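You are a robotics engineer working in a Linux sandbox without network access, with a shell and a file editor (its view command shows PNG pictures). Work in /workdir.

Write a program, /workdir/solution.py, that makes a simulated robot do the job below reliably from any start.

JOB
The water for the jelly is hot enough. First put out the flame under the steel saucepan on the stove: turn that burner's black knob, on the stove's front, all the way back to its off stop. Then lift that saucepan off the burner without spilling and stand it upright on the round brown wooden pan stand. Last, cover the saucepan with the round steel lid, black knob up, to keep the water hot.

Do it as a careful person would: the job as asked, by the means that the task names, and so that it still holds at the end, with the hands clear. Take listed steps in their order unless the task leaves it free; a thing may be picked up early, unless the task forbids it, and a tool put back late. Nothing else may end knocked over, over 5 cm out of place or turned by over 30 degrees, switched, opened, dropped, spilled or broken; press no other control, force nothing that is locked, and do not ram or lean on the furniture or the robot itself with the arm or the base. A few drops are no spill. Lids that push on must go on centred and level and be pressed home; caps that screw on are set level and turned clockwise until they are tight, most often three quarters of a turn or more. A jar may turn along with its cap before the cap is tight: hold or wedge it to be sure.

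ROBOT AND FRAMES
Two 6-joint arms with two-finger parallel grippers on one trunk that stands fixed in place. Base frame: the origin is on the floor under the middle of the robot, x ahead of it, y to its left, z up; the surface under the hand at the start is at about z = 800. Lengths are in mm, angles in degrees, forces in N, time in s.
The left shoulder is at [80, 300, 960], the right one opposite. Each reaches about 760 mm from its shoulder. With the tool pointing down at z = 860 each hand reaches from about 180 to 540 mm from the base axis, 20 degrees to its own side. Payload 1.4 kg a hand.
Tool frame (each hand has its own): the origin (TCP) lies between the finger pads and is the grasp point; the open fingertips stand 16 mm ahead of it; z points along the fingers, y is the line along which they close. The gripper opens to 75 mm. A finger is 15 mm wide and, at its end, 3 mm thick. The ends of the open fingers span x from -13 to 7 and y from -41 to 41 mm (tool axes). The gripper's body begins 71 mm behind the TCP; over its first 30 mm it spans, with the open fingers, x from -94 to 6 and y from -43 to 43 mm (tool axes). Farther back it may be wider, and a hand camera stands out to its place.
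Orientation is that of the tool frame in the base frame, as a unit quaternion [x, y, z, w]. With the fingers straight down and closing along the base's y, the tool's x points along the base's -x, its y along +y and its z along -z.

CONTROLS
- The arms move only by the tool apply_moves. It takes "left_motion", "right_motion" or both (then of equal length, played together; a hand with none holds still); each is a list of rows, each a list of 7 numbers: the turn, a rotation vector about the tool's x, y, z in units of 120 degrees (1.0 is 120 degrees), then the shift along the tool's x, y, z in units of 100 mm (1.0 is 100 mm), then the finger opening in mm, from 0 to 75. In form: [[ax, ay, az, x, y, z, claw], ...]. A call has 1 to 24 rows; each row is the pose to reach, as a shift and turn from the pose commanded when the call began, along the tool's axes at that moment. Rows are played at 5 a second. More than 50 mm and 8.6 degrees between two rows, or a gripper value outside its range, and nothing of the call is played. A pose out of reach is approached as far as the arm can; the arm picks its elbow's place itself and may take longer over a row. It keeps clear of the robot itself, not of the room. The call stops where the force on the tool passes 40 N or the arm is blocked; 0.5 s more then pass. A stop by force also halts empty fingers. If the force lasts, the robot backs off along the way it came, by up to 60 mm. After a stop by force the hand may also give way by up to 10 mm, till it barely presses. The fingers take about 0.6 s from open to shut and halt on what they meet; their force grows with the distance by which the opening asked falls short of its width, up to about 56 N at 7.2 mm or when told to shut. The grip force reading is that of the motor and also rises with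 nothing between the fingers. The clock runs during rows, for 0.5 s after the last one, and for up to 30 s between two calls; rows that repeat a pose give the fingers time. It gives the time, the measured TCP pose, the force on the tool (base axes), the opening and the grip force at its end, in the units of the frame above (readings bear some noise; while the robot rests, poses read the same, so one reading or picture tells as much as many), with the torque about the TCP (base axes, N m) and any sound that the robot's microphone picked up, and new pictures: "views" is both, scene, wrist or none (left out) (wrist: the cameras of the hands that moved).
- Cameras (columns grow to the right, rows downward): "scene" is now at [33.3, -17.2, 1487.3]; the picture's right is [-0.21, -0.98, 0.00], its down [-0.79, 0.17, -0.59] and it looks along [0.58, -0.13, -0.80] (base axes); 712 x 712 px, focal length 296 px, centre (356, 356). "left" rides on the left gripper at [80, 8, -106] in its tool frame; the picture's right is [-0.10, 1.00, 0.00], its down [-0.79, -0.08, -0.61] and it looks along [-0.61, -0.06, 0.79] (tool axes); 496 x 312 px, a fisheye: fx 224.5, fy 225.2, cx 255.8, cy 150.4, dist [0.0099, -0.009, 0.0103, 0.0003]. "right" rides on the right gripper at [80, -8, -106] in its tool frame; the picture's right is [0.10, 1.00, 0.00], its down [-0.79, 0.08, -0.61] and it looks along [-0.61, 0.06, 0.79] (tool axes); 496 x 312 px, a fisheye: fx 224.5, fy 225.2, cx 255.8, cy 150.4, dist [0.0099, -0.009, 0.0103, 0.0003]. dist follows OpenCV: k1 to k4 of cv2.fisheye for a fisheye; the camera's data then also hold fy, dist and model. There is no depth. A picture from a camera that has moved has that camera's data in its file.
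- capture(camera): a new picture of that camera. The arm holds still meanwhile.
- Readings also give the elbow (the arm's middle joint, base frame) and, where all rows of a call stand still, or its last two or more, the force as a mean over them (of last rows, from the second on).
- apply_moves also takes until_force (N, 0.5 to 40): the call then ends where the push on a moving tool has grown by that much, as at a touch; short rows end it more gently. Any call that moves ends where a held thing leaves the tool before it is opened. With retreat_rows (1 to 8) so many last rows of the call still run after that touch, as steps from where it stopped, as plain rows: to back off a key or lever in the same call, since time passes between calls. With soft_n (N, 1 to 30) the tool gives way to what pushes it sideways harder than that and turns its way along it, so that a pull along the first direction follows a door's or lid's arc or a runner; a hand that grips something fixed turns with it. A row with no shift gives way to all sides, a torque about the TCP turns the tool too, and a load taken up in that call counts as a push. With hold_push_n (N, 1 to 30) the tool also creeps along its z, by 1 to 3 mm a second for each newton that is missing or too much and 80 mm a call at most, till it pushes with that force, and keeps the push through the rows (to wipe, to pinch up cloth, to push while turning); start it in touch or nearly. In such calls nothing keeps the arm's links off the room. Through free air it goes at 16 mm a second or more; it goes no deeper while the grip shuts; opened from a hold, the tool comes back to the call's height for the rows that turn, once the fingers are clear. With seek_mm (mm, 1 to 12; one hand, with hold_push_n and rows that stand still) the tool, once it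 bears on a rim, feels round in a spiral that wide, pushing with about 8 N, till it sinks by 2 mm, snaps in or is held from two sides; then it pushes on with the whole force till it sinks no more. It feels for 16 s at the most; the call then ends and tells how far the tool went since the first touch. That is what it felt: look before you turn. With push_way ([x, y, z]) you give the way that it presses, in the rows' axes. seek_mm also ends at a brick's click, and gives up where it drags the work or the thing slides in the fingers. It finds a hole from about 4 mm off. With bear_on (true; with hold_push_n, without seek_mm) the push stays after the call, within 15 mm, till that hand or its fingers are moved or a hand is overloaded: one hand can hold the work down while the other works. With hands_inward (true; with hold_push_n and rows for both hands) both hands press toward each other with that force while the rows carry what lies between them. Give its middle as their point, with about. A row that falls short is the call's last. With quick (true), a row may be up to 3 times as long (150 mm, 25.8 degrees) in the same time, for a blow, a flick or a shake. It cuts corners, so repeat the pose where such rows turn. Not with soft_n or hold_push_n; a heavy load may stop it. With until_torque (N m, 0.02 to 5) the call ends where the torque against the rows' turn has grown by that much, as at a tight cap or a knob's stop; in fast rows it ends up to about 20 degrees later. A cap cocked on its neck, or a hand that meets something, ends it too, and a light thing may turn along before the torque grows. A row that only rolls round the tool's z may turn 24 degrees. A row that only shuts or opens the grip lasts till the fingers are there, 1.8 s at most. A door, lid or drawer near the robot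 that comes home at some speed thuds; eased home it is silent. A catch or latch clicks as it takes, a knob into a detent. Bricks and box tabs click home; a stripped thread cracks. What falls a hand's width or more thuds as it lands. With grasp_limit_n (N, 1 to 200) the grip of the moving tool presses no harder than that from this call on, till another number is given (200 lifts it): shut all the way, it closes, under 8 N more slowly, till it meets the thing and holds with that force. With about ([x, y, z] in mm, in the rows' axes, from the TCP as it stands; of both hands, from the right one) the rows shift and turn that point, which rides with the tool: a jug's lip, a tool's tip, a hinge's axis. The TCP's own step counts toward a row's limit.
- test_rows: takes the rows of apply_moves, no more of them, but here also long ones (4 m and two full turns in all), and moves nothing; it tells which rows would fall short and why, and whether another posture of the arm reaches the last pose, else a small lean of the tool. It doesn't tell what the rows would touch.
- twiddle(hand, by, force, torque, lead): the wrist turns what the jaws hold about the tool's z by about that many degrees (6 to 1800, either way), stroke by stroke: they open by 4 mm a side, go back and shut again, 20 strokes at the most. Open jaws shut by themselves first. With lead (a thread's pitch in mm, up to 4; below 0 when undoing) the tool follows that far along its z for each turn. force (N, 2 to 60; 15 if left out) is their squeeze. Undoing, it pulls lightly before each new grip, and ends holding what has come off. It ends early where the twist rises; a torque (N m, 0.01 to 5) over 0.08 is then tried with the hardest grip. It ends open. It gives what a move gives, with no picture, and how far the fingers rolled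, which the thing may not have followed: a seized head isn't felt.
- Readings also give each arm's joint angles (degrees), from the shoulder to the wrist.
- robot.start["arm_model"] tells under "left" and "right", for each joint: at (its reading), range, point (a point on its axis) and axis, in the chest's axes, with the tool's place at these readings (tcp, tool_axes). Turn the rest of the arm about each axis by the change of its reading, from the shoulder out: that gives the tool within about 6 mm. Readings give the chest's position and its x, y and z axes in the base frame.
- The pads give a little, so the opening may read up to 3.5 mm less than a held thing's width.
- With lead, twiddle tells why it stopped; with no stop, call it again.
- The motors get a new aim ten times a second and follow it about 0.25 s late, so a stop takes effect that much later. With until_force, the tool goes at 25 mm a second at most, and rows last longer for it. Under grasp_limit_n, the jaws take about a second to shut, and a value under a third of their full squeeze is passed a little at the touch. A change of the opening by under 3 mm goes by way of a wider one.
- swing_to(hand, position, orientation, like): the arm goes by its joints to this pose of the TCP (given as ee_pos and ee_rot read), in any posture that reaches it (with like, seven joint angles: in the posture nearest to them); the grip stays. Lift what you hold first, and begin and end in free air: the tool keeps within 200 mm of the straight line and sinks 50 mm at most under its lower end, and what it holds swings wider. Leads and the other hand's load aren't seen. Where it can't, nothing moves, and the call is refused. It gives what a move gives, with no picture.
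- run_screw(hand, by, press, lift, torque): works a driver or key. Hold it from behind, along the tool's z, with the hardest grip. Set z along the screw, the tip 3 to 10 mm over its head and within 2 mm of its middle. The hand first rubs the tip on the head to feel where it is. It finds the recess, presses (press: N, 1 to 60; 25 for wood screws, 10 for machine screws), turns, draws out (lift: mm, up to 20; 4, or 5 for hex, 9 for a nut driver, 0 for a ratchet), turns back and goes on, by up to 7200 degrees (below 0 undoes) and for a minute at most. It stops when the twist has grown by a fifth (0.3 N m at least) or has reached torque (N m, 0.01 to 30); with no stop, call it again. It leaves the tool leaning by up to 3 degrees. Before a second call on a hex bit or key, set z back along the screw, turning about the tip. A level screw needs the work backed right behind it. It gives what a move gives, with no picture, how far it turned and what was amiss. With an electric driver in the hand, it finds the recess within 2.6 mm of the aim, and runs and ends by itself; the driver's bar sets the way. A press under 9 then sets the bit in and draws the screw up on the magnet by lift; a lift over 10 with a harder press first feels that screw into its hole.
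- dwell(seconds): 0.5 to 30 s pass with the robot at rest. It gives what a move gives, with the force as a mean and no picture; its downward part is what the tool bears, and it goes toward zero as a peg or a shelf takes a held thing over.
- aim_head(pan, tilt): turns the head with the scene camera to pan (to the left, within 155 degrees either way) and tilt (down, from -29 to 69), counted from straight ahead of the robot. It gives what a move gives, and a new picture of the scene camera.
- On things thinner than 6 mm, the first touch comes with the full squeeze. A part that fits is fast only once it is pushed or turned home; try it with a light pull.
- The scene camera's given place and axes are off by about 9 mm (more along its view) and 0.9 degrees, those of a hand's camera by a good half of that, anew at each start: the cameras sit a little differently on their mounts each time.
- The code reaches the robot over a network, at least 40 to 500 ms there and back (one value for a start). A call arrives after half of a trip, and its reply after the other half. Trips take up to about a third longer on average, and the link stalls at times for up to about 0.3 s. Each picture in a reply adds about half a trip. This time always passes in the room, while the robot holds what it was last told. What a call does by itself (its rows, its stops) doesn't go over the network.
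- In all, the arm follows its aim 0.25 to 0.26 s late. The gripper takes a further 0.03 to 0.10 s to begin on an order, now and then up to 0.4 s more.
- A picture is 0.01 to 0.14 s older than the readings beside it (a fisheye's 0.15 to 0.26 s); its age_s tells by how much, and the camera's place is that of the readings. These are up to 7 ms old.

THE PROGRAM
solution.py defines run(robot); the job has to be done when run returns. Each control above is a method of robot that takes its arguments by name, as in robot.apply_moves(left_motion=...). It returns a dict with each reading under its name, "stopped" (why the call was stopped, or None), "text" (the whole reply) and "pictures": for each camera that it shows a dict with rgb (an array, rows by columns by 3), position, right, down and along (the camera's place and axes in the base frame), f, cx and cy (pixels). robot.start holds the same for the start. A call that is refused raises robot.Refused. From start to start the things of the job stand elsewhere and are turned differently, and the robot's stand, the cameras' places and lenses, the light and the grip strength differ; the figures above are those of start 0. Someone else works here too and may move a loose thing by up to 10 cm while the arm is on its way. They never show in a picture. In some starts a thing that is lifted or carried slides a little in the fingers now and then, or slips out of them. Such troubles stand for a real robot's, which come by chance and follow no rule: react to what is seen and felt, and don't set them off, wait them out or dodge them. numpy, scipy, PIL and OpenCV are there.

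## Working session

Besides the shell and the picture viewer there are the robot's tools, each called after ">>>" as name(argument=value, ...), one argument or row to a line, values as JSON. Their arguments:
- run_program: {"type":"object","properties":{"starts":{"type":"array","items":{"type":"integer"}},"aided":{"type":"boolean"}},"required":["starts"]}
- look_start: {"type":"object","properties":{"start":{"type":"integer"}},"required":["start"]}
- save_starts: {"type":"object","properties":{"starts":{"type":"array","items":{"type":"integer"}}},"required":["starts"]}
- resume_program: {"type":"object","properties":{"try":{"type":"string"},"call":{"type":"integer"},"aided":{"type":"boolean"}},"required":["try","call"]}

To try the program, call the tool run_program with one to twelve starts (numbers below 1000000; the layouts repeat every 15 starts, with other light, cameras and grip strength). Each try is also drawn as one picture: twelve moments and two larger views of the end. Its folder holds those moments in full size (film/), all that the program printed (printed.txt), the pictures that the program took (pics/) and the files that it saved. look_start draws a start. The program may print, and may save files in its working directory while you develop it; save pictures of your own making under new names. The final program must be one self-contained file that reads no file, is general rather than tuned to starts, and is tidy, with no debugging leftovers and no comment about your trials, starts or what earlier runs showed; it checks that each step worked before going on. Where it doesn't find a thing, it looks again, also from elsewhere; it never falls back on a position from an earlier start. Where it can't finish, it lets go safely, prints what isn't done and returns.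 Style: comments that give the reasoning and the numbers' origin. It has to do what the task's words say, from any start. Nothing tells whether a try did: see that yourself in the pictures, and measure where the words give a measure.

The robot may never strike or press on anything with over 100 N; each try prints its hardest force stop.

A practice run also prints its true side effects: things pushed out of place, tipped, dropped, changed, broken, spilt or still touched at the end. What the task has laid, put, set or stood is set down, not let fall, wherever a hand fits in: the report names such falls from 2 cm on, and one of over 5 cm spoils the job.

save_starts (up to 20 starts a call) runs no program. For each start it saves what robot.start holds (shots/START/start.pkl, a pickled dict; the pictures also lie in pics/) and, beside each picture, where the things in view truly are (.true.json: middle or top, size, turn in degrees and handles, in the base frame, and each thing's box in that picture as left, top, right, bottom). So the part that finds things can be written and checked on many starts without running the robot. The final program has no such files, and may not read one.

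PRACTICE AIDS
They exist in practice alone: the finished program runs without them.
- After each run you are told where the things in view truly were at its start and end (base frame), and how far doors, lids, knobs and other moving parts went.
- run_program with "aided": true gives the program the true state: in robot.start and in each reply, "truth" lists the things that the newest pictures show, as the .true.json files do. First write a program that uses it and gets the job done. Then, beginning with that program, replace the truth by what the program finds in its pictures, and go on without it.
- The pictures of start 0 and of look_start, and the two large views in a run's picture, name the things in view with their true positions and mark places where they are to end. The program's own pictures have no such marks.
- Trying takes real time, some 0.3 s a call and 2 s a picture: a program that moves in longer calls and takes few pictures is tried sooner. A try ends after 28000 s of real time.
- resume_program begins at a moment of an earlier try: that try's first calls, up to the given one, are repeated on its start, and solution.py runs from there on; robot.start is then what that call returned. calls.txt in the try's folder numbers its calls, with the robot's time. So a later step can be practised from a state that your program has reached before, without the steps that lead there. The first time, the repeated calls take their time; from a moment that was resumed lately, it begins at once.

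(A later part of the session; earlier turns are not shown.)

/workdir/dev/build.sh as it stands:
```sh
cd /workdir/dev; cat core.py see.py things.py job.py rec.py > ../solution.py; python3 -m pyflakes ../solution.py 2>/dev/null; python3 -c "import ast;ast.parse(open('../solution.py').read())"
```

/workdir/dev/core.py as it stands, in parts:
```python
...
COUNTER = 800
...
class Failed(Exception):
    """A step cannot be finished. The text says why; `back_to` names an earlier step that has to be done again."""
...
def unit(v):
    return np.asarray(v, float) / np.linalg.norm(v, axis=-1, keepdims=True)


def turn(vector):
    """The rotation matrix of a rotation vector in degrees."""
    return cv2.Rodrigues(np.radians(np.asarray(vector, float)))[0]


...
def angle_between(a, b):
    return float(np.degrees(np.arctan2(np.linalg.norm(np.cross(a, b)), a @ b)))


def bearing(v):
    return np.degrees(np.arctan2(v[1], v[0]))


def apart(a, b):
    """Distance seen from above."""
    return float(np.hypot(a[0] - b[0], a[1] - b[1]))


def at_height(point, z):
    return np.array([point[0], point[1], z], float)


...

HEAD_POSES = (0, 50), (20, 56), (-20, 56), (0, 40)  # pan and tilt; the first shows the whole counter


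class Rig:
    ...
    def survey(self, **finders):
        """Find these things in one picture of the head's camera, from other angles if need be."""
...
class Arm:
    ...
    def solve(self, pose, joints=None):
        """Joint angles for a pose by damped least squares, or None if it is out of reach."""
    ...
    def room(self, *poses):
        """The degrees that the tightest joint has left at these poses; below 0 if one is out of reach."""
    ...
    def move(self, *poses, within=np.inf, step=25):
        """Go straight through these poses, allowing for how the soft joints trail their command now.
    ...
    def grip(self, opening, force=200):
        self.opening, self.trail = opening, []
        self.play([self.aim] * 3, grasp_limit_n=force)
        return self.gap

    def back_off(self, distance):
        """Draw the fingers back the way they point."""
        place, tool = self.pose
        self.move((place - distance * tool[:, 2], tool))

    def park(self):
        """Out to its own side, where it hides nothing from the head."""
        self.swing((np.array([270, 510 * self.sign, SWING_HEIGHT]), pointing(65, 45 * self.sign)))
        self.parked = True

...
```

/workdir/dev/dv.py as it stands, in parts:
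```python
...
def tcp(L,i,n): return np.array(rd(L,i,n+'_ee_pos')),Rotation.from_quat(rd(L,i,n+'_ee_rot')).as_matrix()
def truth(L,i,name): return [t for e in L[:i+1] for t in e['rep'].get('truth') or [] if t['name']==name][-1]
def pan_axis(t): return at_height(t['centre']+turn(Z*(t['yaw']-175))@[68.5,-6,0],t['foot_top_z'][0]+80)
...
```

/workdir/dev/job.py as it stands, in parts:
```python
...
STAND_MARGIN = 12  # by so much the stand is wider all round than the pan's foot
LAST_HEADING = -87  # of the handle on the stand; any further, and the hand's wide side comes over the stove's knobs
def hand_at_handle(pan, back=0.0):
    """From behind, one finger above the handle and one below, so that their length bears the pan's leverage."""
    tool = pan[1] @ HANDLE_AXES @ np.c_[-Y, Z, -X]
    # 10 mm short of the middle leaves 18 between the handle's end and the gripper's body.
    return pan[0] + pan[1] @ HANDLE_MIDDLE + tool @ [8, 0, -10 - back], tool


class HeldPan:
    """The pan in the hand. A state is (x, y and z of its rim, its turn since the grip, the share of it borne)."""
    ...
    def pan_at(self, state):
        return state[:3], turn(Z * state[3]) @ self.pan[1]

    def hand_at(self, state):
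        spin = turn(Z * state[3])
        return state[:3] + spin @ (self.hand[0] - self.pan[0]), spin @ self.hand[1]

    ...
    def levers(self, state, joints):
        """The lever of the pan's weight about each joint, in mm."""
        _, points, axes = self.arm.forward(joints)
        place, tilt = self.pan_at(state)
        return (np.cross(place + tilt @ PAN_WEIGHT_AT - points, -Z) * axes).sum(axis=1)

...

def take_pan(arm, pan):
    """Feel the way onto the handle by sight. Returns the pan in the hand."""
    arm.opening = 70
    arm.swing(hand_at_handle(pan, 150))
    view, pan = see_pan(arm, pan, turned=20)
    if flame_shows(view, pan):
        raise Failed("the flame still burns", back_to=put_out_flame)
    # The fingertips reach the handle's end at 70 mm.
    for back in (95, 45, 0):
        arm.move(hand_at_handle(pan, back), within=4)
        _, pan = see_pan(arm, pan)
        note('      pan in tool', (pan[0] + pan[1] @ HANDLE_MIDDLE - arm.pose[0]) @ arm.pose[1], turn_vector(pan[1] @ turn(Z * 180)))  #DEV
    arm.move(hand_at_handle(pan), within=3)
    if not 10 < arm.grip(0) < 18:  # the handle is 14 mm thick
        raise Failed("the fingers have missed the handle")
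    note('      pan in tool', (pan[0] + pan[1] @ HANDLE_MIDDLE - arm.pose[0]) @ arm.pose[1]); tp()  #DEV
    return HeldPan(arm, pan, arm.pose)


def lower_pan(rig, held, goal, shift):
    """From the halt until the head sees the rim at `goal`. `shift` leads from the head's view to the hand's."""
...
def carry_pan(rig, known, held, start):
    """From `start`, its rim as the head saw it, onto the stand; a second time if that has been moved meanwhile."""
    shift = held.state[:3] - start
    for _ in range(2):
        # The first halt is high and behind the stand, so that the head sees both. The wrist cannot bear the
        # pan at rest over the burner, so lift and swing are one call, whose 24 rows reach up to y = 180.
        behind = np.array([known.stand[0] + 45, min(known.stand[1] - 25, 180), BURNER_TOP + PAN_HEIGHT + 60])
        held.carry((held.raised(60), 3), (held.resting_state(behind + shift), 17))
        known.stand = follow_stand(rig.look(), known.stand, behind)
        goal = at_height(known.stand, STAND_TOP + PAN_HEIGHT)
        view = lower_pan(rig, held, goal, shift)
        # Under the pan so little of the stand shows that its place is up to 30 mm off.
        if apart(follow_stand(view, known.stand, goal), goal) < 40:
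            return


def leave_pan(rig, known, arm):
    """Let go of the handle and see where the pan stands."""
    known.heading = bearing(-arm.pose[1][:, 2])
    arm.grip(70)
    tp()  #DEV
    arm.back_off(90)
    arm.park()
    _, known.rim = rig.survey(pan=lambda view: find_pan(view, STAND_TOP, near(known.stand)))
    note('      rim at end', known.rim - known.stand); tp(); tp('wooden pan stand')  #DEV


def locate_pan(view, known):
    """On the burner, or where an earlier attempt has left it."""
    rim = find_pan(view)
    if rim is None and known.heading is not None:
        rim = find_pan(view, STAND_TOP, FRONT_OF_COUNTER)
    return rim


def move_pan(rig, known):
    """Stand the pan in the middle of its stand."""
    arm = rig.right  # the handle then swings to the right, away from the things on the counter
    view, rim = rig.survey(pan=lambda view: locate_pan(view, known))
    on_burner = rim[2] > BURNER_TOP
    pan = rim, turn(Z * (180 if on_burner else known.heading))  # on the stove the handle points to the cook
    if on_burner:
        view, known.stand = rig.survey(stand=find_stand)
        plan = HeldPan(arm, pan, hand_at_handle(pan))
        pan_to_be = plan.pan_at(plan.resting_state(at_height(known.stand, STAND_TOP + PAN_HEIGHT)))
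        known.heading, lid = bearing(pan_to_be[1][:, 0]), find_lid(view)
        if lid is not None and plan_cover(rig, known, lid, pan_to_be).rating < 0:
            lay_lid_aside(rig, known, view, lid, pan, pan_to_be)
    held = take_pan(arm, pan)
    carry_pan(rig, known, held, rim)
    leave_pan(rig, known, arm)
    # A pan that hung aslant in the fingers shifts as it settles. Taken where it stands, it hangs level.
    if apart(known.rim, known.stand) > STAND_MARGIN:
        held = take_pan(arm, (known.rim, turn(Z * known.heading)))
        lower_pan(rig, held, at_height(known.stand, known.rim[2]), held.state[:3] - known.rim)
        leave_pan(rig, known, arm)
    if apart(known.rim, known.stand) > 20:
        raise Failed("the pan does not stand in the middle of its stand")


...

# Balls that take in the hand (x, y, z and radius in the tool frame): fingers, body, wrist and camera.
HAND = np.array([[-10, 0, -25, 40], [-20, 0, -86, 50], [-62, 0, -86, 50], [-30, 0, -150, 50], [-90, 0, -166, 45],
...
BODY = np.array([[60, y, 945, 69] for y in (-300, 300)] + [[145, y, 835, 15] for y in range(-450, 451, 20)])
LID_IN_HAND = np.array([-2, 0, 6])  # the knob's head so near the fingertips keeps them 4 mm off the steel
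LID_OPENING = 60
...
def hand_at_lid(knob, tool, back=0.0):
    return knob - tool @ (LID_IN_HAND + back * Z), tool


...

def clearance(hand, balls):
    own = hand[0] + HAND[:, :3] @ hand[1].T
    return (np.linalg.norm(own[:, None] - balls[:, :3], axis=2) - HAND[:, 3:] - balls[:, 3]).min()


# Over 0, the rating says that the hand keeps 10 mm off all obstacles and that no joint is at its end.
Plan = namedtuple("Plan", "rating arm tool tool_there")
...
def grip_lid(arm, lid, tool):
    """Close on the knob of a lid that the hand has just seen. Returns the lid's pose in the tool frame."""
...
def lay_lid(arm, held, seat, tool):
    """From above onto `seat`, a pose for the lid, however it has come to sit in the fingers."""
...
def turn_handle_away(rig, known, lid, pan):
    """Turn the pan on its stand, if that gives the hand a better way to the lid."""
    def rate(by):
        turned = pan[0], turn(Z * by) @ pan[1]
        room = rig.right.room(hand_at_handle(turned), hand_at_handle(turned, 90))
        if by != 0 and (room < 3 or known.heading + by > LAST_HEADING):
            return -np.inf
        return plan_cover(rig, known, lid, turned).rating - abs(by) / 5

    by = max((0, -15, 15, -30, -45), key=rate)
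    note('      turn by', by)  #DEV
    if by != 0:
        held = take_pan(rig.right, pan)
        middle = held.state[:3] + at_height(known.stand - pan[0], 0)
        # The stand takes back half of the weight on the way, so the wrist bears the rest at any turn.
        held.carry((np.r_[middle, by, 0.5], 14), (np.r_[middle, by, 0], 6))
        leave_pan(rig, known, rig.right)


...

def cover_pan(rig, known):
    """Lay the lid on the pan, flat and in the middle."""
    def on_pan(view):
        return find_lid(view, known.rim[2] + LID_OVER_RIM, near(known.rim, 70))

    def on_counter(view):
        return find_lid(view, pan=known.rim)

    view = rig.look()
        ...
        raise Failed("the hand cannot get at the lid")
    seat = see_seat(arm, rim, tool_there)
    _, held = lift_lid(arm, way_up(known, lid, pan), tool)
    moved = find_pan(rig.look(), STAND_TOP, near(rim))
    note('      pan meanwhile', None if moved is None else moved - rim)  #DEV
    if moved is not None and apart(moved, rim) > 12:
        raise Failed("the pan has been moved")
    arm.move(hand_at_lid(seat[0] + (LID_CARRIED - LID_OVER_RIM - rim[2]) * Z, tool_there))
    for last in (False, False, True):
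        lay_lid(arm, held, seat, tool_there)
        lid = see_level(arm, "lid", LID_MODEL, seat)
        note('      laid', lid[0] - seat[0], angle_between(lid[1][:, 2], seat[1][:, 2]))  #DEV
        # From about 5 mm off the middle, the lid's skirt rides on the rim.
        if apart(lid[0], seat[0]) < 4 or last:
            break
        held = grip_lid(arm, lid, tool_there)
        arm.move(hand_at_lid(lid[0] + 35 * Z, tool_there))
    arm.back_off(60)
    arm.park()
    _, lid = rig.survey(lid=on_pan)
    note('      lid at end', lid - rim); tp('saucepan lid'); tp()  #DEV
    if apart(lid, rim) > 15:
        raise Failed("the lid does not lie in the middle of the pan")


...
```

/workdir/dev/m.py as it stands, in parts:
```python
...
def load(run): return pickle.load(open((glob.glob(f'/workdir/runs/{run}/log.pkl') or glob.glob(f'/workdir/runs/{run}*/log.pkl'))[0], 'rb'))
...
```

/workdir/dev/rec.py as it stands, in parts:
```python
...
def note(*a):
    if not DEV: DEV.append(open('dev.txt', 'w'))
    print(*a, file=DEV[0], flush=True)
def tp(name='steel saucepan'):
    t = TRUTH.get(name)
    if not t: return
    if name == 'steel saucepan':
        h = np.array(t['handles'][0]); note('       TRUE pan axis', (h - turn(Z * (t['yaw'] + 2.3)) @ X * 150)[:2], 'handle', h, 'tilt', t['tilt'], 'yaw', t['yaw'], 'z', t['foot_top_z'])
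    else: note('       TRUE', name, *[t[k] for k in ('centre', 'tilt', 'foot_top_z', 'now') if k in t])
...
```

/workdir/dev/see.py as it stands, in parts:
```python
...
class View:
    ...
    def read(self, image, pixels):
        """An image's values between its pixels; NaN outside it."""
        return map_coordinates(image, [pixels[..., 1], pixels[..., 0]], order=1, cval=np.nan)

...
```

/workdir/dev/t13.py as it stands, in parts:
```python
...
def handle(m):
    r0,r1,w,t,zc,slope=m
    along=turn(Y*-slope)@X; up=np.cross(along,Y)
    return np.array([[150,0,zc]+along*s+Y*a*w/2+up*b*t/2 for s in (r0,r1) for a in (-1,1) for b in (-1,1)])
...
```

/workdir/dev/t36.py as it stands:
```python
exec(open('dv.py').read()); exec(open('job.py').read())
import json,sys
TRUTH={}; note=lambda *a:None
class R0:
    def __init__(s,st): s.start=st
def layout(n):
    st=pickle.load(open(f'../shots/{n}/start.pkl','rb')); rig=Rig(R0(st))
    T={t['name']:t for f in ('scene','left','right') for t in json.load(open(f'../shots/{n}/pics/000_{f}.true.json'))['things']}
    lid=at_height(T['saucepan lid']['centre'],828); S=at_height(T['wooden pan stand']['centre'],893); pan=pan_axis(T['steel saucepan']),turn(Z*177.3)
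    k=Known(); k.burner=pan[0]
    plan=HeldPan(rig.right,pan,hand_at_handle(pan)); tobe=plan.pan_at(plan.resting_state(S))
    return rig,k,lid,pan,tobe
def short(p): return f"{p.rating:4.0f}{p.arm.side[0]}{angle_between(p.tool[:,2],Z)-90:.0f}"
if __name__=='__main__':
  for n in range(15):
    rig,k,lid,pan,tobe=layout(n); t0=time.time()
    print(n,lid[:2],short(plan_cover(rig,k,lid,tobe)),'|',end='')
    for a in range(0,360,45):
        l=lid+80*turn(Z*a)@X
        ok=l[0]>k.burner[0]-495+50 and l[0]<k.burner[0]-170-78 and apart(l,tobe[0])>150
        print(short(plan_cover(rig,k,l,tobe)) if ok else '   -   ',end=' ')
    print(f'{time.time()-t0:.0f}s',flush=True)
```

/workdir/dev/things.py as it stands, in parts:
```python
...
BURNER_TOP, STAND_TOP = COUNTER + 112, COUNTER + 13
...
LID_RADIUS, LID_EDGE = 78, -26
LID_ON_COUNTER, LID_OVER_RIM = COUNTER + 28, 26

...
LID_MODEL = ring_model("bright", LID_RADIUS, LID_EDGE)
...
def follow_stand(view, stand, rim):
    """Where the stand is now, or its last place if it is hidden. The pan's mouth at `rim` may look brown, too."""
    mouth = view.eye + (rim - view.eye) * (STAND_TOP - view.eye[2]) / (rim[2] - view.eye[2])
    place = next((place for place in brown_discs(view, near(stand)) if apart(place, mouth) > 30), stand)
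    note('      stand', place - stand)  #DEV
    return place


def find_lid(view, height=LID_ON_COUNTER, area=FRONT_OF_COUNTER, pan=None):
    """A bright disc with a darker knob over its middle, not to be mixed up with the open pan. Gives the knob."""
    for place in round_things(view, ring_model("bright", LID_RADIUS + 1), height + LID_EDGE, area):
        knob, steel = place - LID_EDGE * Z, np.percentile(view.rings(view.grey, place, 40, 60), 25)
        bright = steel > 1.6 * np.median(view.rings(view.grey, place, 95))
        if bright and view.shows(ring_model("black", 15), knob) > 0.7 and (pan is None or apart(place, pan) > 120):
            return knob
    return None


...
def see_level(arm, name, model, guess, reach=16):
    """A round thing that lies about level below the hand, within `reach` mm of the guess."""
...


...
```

```bash
cd /workdir/dev; cat > t47.py <<'E'
exec(open('dv.py').read())
import sys
for run in sys.argv[1:]:
    L=load(run); idx=[i for i,e in enumerate(L) if e['who'].startswith('cover_pan>lay_lid') and 'aside' not in e['who']]
    side='left' if 'left_motion' in L[idx[0]]['kw'] else 'right'
    p0,R=tcp(L,idx[-1],side); a=turn(Z*bearing(R[:,2])); pan=pan_axis(truth(L,idx[-1],'steel saucepan'))
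    print(run)
    for i in idx:
        t=truth(L,i,'saucepan lid'); p,R=tcp(L,i,side)
        print('  ',i,L[i]['who'][17:30].ljust(13),'tcp',(p-p0)@a,'pitch %.1f'%(angle_between(R[:,2],Z)-90),'lid',(t['centre']-at_height(pan,907))@a,t['tilt'],t['foot_top_z'],'F',np.array(L[i]['rep'][side+'_wrist_force'])@a)
E
python3 t47.py 020_start33 020_start34 020_start29 019_start26
```

```text
020_start33
   125 >see_lid_in_h tcp [-5.9 -2.9 76.7] pitch 54.8 lid [-5.6 -5.  73. ] 1 [962.0, 998.0] F [-0.4 -1.1 -2.5]
   126 >move         tcp [-1.  -0.3 43.2] pitch 53.3 lid [-0.2 -2.8 40. ] 2 [928.0, 966.0] F [-1.4 -1.4  0.3]
   127 >move         tcp [-0.2  1.4 35.6] pitch 54.2 lid [ 0.2  0.2 32. ] 1 [922.0, 957.0] F [ 0.9 -0.3  0.6]
   128 >see_lid_in_h tcp [-0.3  1.4 35.5] pitch 54.2 lid [ 0.2  0.2 32. ] 1 [922.0, 957.0] F [0.3 0.2 1.9]
   129 >move         tcp [-0.4  0.9 11.3] pitch 54.1 lid [0.2 0.2 8. ] 1 [897.0, 933.0] F [ 1.7 -0.4  1.3]
   130 >move         tcp [1.3 0.9 3.3] pitch 53.6 lid [ 2.2 -0.1  0. ] 0 [891.0, 924.0] F [-1.9  1.8  1.2]
   131 >move         tcp [2.6 0.1 3.1] pitch 53.2 lid [ 3.2 -0.2  0. ] 0 [891.0, 924.0] F [-0.8  1.8  1.8]
   132 >move         tcp [2.7 0.1 3. ] pitch 53.1 lid [ 3.2 -0.2  0. ] 0 [891.0, 924.0] F [1.  1.5 3.3]
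   133 >grip         tcp [0. 0. 0.] pitch 54.2 lid [ 3.2 -0.2  0. ] 0 [891.0, 924.0] F [0.3 1.1 1.8]
020_start34
   120 >see_lid_in_h tcp [-1.4 -4.7 76.2] pitch 53.8 lid [-2.  -4.5 74. ] 1 [963.0, 1000.0] F [-5.  -0.2 -3.5]
   121 >move         tcp [ 0.6 -1.  40. ] pitch 54.9 lid [-0.  -0.9 38. ] 0 [928.0, 962.0] F [2.5 0.6 1. ]
   122 >move         tcp [ 0.1 -1.  34.6] pitch 55.0 lid [-0.  -0.9 32. ] 0 [922.0, 956.0] F [ 0.6 -0.4 -0.3]
   123 >see_lid_in_h tcp [ 0.1 -1.  34.5] pitch 55.0 lid [-0.  -0.9 32. ] 0 [922.0, 956.0] F [ 0.2 -0.6  0.3]
   124 >move         tcp [-0.1 -0.1 10. ] pitch 54.3 lid [-0.1  0.6  8. ] 1 [897.0, 933.0] F [ 0.8 -1.1  1.5]
   125 >move         tcp [ 0.5 -0.5  2.3] pitch 53.8 lid [ 0.6 -0.1  1. ] 0 [891.0, 924.0] F [ 2.1 -0.4  2.2]
   126 >move         tcp [ 1.8 -1.2  1.8] pitch 53.4 lid [ 2. -0.  0.] 0 [891.0, 924.0] F [-2.7  1.   1.1]
   127 >move         tcp [ 1.8 -0.5  1.8] pitch 53.4 lid [ 2. -0.  0.] 0 [891.0, 924.0] F [ 0.6 -0.   2.5]
   128 >grip         tcp [0. 0. 0.] pitch 54.0 lid [ 2. -0.  0.] 0 [891.0, 924.0] F [-0.  -0.9  1.2]
020_start29
   99 >see_lid_in_h tcp [-4.9 -3.  74.7] pitch 48.8 lid [-1.8 -3.5 76. ] 1 [965.0, 1001.0] F [-7.2 -0.1 -4.5]
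   100 >move         tcp [-1.1  0.3 35.7] pitch 49.1 lid [ 1.9 -0.1 37. ] 0 [927.0, 961.0] F [ 6.7 -0.3  1.8]
   101 >move         tcp [-2.   0.1 26.6] pitch 49.5 lid [ 0.6  2.8 28. ] 1 [917.0, 952.0] F [2.1 0.6 0.6]
   102 >move         tcp [-3.7  0.6 25.7] pitch 49.9 lid [-1.6  2.1 27. ] 1 [915.0, 953.0] F [-5.7 -0.5 -2.4]
   103 >see_lid_in_h tcp [-3.6  0.6 25.8] pitch 49.9 lid [-1.6  2.1 27. ] 1 [915.0, 953.0] F [-5.2  0.1 -2.5]
   104 >move         tcp [-1.8  0.2  9.4] pitch 49.4 lid [ 1.2  0.6 10. ] 0 [900.0, 935.0] F [4.8 0.3 1.1]
   105 >move         tcp [-1.9 -1.6  1.8] pitch 49.2 lid [1.2 0.6 3. ] 0 [892.0, 927.0] F [-5.4  0.5 -3. ]
   106 >move         tcp [-3.4  1.   2.6] pitch 49.7 lid [-1. -0.  3.] 1 [892.0, 928.0] F [ 4.4  0.8 -1.5]
   107 >move         tcp [-0.  -0.8  2.4] pitch 48.8 lid [2.6 0.5 3. ] 1 [892.0, 928.0] F [3.9 0.8 0. ]
   108 >move         tcp [-0.4  0.1  0.2] pitch 48.7 lid [1.9 1.3 1. ] 1 [890.0, 926.0] F [5.7 0.1 1.3]
   109 >move         tcp [-0.4 -0.2 -0.2] pitch 48.6 lid [1.9 1.3 1. ] 1 [890.0, 926.0] F [3.6 0.6 0.6]
   110 >grip         tcp [0. 0. 0.] pitch 48.4 lid [2.7 2.  0. ] 0 [891.0, 924.0] F [ 1.7 -0.2  1. ]
019_start26
   97 >see_lid_in_h tcp [-1.9 -0.7 77.3] pitch 54.4 lid [ 0.4 -1.7 75. ] 1 [964.0, 1000.0] F [3.7 0.2 1.5]
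   98 >move         tcp [-3.  -0.2 38.4] pitch 55.2 lid [-2.  -0.2 37. ] 0 [927.0, 961.0] F [0.1 0.5 1. ]
   99 >move         tcp [-2.6  0.5 30.2] pitch 56.7 lid [-2.2  0.7 28. ] 2 [915.0, 955.0] F [-2.4  0.1 -1.2]
   100 >move         tcp [-0.4  1.1 32.5] pitch 56.1 lid [ 0.9  0.5 30. ] 1 [918.0, 956.0] F [ 3.1 -0.6 -0.9]
   101 >see_lid_in_h tcp [-0.2  0.9 32.6] pitch 56.1 lid [ 0.9  0.5 30. ] 1 [919.0, 956.0] F [ 0.2 -0.  -1.9]
   102 >move         tcp [ 1.9  0.5 16.7] pitch 54.8 lid [ 2.9  0.9 15. ] 1 [904.0, 940.0] F [-0.8  0.7  1.4]
   103 >move         tcp [-1.7  0.8  9.7] pitch 55.6 lid [-0.3  1.2  8. ] 1 [897.0, 933.0] F [0.6 0.  0.9]
   104 >move         tcp [1.  0.1 2.6] pitch 55.4 lid [1.9 0.7 1. ] 1 [890.0, 926.0] F [2.3 0.8 1.8]
   105 >move         tcp [ 1.9 -0.2  2.2] pitch 55.1 lid [2.9 0.9 1. ] 0 [891.0, 925.0] F [1.7 0.8 3.7]
   106 >move         tcp [1.7 0.  2.1] pitch 55.1 lid [2.9 0.9 1. ] 0 [891.0, 925.0] F [1.4 0.5 2.5]
   107 >grip         tcp [0. 0. 0.] pitch 55.4 lid [2.9 0.9 0. ] 0 [891.0, 924.0] F [0.5 0.6 1.6]
```

```bash
cd /workdir/dev; cat > t48.py <<'E'
__name__='x'; exec(open('t36.py').read())
for n in range(15):
    rig,k,lid,pan,tobe=layout(n); arm=rig.right
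    h=HeldPan(arm,pan,hand_at_handle(pan)); joints=arm.solve(h.hand); s=''
    for turned in range(30,101,10):
        state=np.r_[tobe[0],turned,1]; j=arm.solve(h.hand_at(state),joints)
        if j is None: s+='        -       '; continue
        joints=j; room=min((j-arm.low).min(),(arm.high-j).min()); p=h.pan_at(state)
        c=[clearance(hand_at_handle(p,b),BODY) for b in (0,90,150)]
        s+=f"{abs(h.levers(state,j)[3:]).max():4.0f}{'!' if room<8 else ' '}{c[0]:3.0f}{c[1]:4.0f}{c[2]:4.0f}|"
    print(f'{n:2d}',s,round(bearing(tobe[1][:,0])-177.3)%360)
print('  ',''.join(f'{t:4d}             ' for t in range(30,101,10)))
E
python3 t48.py
```

```text
 0  298  37  47  66| 361  47  27   2| 387  53 -23 -50| 363  62  -2 -25| 302  76  66  52| 229 101 105  79| 160 135 145 135| 242 175 195 203| 90
 1         -               -               -               -        215  33 -24 -16| 301  55  34  52| 296  93  97 121| 230!137 158 173| 69
 2  295  31  49  66| 353  50  52  62| 385  59  53  12| 379  67  49   3| 338  84  86  63| 277 111 113 118| 208 146 155 162| 177 186 206 220| 93
 3  291 -12 -57 -14| 345   9   4  39| 379  49  66  68| 386  72  80  85| 363  92  92  98| 317 121 121 125| 257 157 165 172| 192 198 217 231| 93
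 4         -               -               -        210! 57  -2 -39| 189  84  33  25| 280 111  89  96| 309 146 151 163| 246!187 207 221| 66
 5  342  48  14 -12| 385! 17 -45 -47| 369! 23 -40 -43| 306  67  30  14| 227  96  77  36| 164 126 112  93| 249 162 165 162| 313 203 223 235| 78
 6  274  31  49  81| 341  37  48  44| 382  51  12 -15| 380  57  -0 -38| 337  65  49  27| 270  85  93  84| 197 116 127 127| 190 153 175 189| 93
 7  298  38  50  65| 355  51  53  62| 385  60  49   7| 377  68  48   2| 335  86  88  66| 273 114 115 120| 203 149 158 165| 182 190 210 223| 93
 8  282! 31   9  12|        -               -        331!  5 -24 -34| 246  62  26 -21| 162  80  52  30| 237 110 102  99| 310 147 161 172| 81
 9  331  57  54  63| 375  68  64  36| 386  78  42  -6| 359  95  69  31| 304 120 111 111| 237 152 149 149| 167 190 197 202| 224 233 252 265| 90
10  258! 31  53  91| 329  32  48  45| 378  42  10  -9| 383  58 -13 -49| 343  59  31  10| 277  74  86  70| 204 101 114 110| 184 137 159 171| 93
11  289  37  48  70| 350  47  52  62| 384  57  33  -4| 378  62  28 -15| 336  76  77  49| 272 101 105 111| 201 135 145 152| 185 174 195 209| 93
12  296  34  47  44| 362  43   6 -22| 387  26 -46 -57| 355  45 -15 -23| 287  72  60  27| 210  95  97  61| 180 127 138 122| 268 167 187 192| 87
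13  324  52  53  62| 372  64  60  37| 387  72  35 -11| 362  87  59  20| 308 111 104  99| 241 142 140 141| 170 180 187 192| 220 222 241 254| 93
14  347  51  35   4| 385  41 -27 -42| 371  47 -24 -43| 314  85  42  35| 239 108 100  58| 164 140 134 111| 231 177 184 178| 308 219 238 250| 81
     30               40               50               60               70               80               90              100             
```

```bash
cd /workdir/dev; cp job.py job_v3.py; python3 - <<'E'
s=open('job.py').read()
def rep(a,b):
    global s
    assert s.count(a)==1,(s.count(a),a)
    s=s.replace(a,b)

# the hand's and body's balls move ahead of the pan's part
old_balls=s[s.index("# Balls that take in the hand"):s.index("LID_IN_HAND =")]
rep(old_balls,"")
old_clear=s[s.index("def clearance(hand, balls):"):s.index("# Over 0, the rating says")]
rep(old_clear,"")
c=open('core.py').read()
c=c.replace('''HEAD_POSES = (0, 50), (20, 56), (-20, 56), (0, 40)  # pan and tilt; the first shows the whole counter

''','''HEAD_POSES = (0, 50), (20, 56), (-20, 56), (0, 40)  # pan and tilt; the first shows the whole counter
'''+old_balls+'''

'''+old_clear.rstrip('\n').replace('def clearance(hand, balls):\n','def clearance(hand, balls):\n    """The least gap between the hand at a pose and any of these balls."""\n')+'\n\n')
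open('core.py','w').write(c)

rep('''    arm.grip(70)
    tp()  #DEV
    arm.back_off(90)
    arm.park()
''','''    arm.grip(70)
    tp()  #DEV
    place, tool = arm.pose
    # Backward, unless that takes the hand's camera to the robot's shoulder. 55 mm sideways free the handle too.
    backward, sideways = ((place + tool @ way, tool) for way in ([0, 0, -90], [-55, 0, -20]))
    arm.move(backward if clearance(backward, BODY) > 10 else sideways)
    note('      retreat', clearance(backward, BODY)); tp()  #DEV
    arm.park()
''')
rep('''def take_pan(arm, pan):''','''def can_take(arm, pan):
    """Whether the hand has room to come from behind the handle."""
    poses = [hand_at_handle(pan, back) for back in (0, 75, 150)]
    return arm.room(*poses) > 3 and min(clearance(pose, BODY) for pose in poses) > 0


def take_pan(arm, pan):''')
rep('''    view, rim = rig.survey(pan=lambda view: locate_pan(view, known))
    on_burner = rim[2] > BURNER_TOP
    pan = rim, turn(Z * (180 if on_burner else known.heading))  # on the stove the handle points to the cook
''','''    view, known.rim = rig.survey(pan=lambda view: locate_pan(view, known))
    on_burner = known.rim[2] > BURNER_TOP
    pan = known.rim, turn(Z * (180 if on_burner else known.heading))  # on the stove the handle points to the cook
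''')
rep('''    held = take_pan(arm, pan)
    carry_pan(rig, known, held, rim)
    leave_pan(rig, known, arm)
    # A pan that hung aslant in the fingers shifts as it settles. Taken where it stands, it hangs level.
    if apart(known.rim, known.stand) > STAND_MARGIN:
        held = take_pan(arm, (known.rim, turn(Z * known.heading)))
''','''    if on_burner or not over_stand(view, known.stand, known.rim):
        carry_pan(rig, known, take_pan(arm, pan), known.rim)
        leave_pan(rig, known, arm)
    pan = known.rim, turn(Z * known.heading)
    # A pan that hung aslant in the fingers shifts as it settles. Taken where it stands, it hangs level.
    if apart(known.rim, known.stand) > STAND_MARGIN and can_take(arm, pan):
        held = take_pan(arm, pan)
''')
rep('''        view = lower_pan(rig, held, goal, shift)
        # Under the pan so little of the stand shows that its place is up to 30 mm off.
        if apart(follow_stand(view, known.stand, goal), goal) < 40:
            return
''','''        if over_stand(lower_pan(rig, held, goal, shift), known.stand, goal):
            return
''')
rep('''        room = rig.right.room(hand_at_handle(turned), hand_at_handle(turned, 90))
        if by != 0 and (room < 3 or known.heading + by > LAST_HEADING):
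            return -np.inf
''','''        if by != 0 and not (can_take(rig.right, turned) and known.heading + by <= LAST_HEADING):
            return -np.inf
''')
rep('''    if by != 0:
        held = take_pan(rig.right, pan)''','''    if by != 0 and can_take(rig.right, pan):
        held = take_pan(rig.right, pan)''')
rep('''    for last in (False, False, True):
        lay_lid(arm, held, seat, tool_there)
        lid = see_level(arm, "lid", LID_MODEL, seat)
        note('      laid', lid[0] - seat[0], angle_between(lid[1][:, 2], seat[1][:, 2]))  #DEV
        # From about 5 mm off the middle, the lid's skirt rides on the rim.
        if apart(lid[0], seat[0]) < 4 or last:
            break
        held = grip_lid(arm, lid, tool_there)
        arm.move(hand_at_lid(lid[0] + 35 * Z, tool_there))
    arm.back_off(60)
''','''    seat_lid(arm, held, seat, tool_there)
    arm.back_off(60)
''')
rep('''def cover_pan(rig, known):''','''def seat_lid(arm, held, seat, tool):
    """Lay the lid on the pan, again if need be, until its skirt has dropped into the rim."""
    for last in (False, False, True):
        lay_lid(arm, held, seat, tool)
        lid = see_level(arm, "lid", LID_MODEL, seat)
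        lean, height = lid[1][:, 2] - seat[1][:, 2], (lid[0] - seat[0]) @ seat[1][:, 2]
        tilt = np.degrees(np.linalg.norm(lean))
        note('      laid', lid[0] - seat[0], tilt)  #DEV
        # From 5 mm off the middle the skirt rides on the rim. The lid then lies 2 mm higher and leans
        # by 2 degrees toward the middle; either is seen within about a half.
        rides = height + tilt > 2.8
        if not rides and apart(lid[0], seat[0]) < 4:
            return
        if last:
            raise Failed("the lid does not settle on the pan")
        if rides and tilt > 1.5 and apart(lid[0], seat[0]) < 4:
            seat = at_height(lid[0] + 5 * unit(lean), seat[0][2]), seat[1]
        held = grip_lid(arm, lid, tool)
        arm.move(hand_at_lid(lid[0] + 35 * Z, tool))


def cover_pan(rig, known):''')
open('job.py','w').write(s)
t=open('things.py').read()
t=t.replace("LID_ON_COUNTER, LID_OVER_RIM = COUNTER + 28, 26","LID_ON_COUNTER, LID_OVER_RIM = COUNTER + 28, 28")
t=t.replace('''def find_lid(view,''','''def over_stand(view, stand, rim):
    """Under the pan so little of the stand shows that its place is up to 30 mm off."""
    return apart(follow_stand(view, stand, rim), rim) < 40


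def find_lid(view,''')
open('things.py','w').write(t)
E
sh build.sh; sed -n 68,90p core.py; cat > t49.py <<'E'
__name__='x'; exec(open('t36.py').read())
for n in range(15):
    rig,k,lid,pan,tobe=layout(n); arm=rig.right
    print(n,[ (by,can_take(arm,(tobe[0],turn(Z*by)@tobe[1]))) for by in (0,15,-15,-30,-45)], round(bearing(tobe[1][:,0])))
E
python3 t49.py
```

```text
def at_height(point, z):
    return np.array([point[0], point[1], z], float)


def ease(count, ramp):
    """`count` fractions up to 1 at an even pace, gathering and losing speed over `ramp` steps."""
    step = np.arange(count) + 0.5
    pace = np.minimum(1, np.minimum(step, count - step) / ramp)
    return np.cumsum(pace) / pace.sum()


# ---------------------------------------------------------------- the robot

HEAD_POSES = (0, 50), (20, 56), (-20, 56), (0, 40)  # pan and tilt; the first shows the whole counter
# Balls that take in the hand (x, y, z and radius in the tool frame): fingers, body, wrist and camera.
HAND = np.array([[-10, 0, -25, 40], [-20, 0, -86, 50], [-62, 0, -86, 50], [-30, 0, -150, 50], [-90, 0, -166, 45],
                 [-44, 0, -240, 50], [40, 0, -106, 20], [80, 0, -106, 28]])
# The robot's shoulders and the edge of their base, as far out as test_rows keeps the hand's camera from them.
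BODY = np.array([[60, y, 945, 69] for y in (-300, 300)] + [[145, y, 835, 15] for y in range(-450, 451, 20)])


def clearance(hand, balls):
    """The least gap between the hand at a pose and any of these balls."""
0 [(0, np.True_), (15, False), (-15, np.True_), (-30, False), (-45, False)] -93
1 [(0, False), (15, False), (-15, False), (-30, False), (-45, False)] -114
2 [(0, np.True_), (15, False), (-15, np.True_), (-30, np.True_), (-45, np.True_)] -90
3 [(0, np.True_), (15, np.True_), (-15, np.True_), (-30, np.True_), (-45, np.True_)] -90
4 [(0, np.False_), (15, False), (-15, False), (-30, False), (-45, False)] -117
5 [(0, np.True_), (15, False), (-15, np.True_), (-30, False), (-45, False)] -105
6 [(0, np.True_), (15, False), (-15, np.True_), (-30, False), (-45, False)] -90
7 [(0, np.True_), (15, False), (-15, np.True_), (-30, np.True_), (-45, np.True_)] -90
8 [(0, np.True_), (15, False), (-15, False), (-30, False), (-45, False)] -102
9 [(0, np.True_), (15, False), (-15, np.True_), (-30, np.True_), (-45, np.False_)] -93
10 [(0, np.True_), (15, False), (-15, np.True_), (-30, False), (-45, False)] -90
11 [(0, np.True_), (15, False), (-15, np.True_), (-30, np.False_), (-45, np.False_)] -90
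12 [(0, np.True_), (15, False), (-15, np.True_), (-30, False), (-45, False)] -96
13 [(0, np.True_), (15, False), (-15, np.True_), (-30, np.True_), (-45, False)] -90
14 [(0, np.True_), (15, False), (-15, np.True_), (-30, False), (-45, False)] -102
```

```bash
cd /workdir/dev; grep -h "turn by" ../runs/018*/dev.txt; python3 - <<'E'
s=open('job.py').read()
def rep(a,b):
    global s
    assert s.count(a)==1,(s.count(a),a)
    s=s.replace(a,b)
rep('''def can_take(arm, pan):
    """Whether the hand has room to come from behind the handle."""
    poses = [hand_at_handle(pan, back) for back in (0, 75, 150)]
''','''def room_behind(arm, pan, distance):
    """Whether the hand can get from the handle to this distance behind it."""
    poses = [hand_at_handle(pan, back) for back in np.linspace(0, distance, 3)]
''')
rep("and can_take(arm, pan):","and room_behind(arm, pan, 150):")
rep("can_take(rig.right, turned)","room_behind(rig.right, turned, 90)")
rep("can_take(rig.right, pan)","room_behind(rig.right, pan, 150)")
open('job.py','w').write(s)
E
sh build.sh; sed -i 's/\[ (by.*in (0,15,-15,-30,-45)\]/[int(room_behind(arm,(tobe[0],turn(Z*by)@tobe[1]),90)) for by in (0,15,-15,-30,-45)]/' t49.py; python3 t49.py
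```

```text
      turn by -45
      turn by 15
      turn by -45
      turn by -45
0 [1, 1, 1, 0, 0] -93
1 [0, 1, 0, 0, 0] -114
2 [1, 1, 1, 1, 1] -90
3 [1, 1, 1, 1, 1] -90
4 [1, 1, 0, 0, 0] -117
5 [1, 1, 1, 0, 0] -105
6 [1, 1, 1, 1, 1] -90
7 [1, 1, 1, 1, 1] -90
8 [1, 1, 0, 0, 0] -102
9 [1, 0, 1, 1, 1] -93
10 [1, 1, 1, 0, 1] -90
11 [1, 1, 1, 1, 1] -90
12 [1, 1, 1, 0, 0] -96
13 [1, 0, 1, 1, 1] -90
14 [1, 1, 1, 0, 0] -102
```

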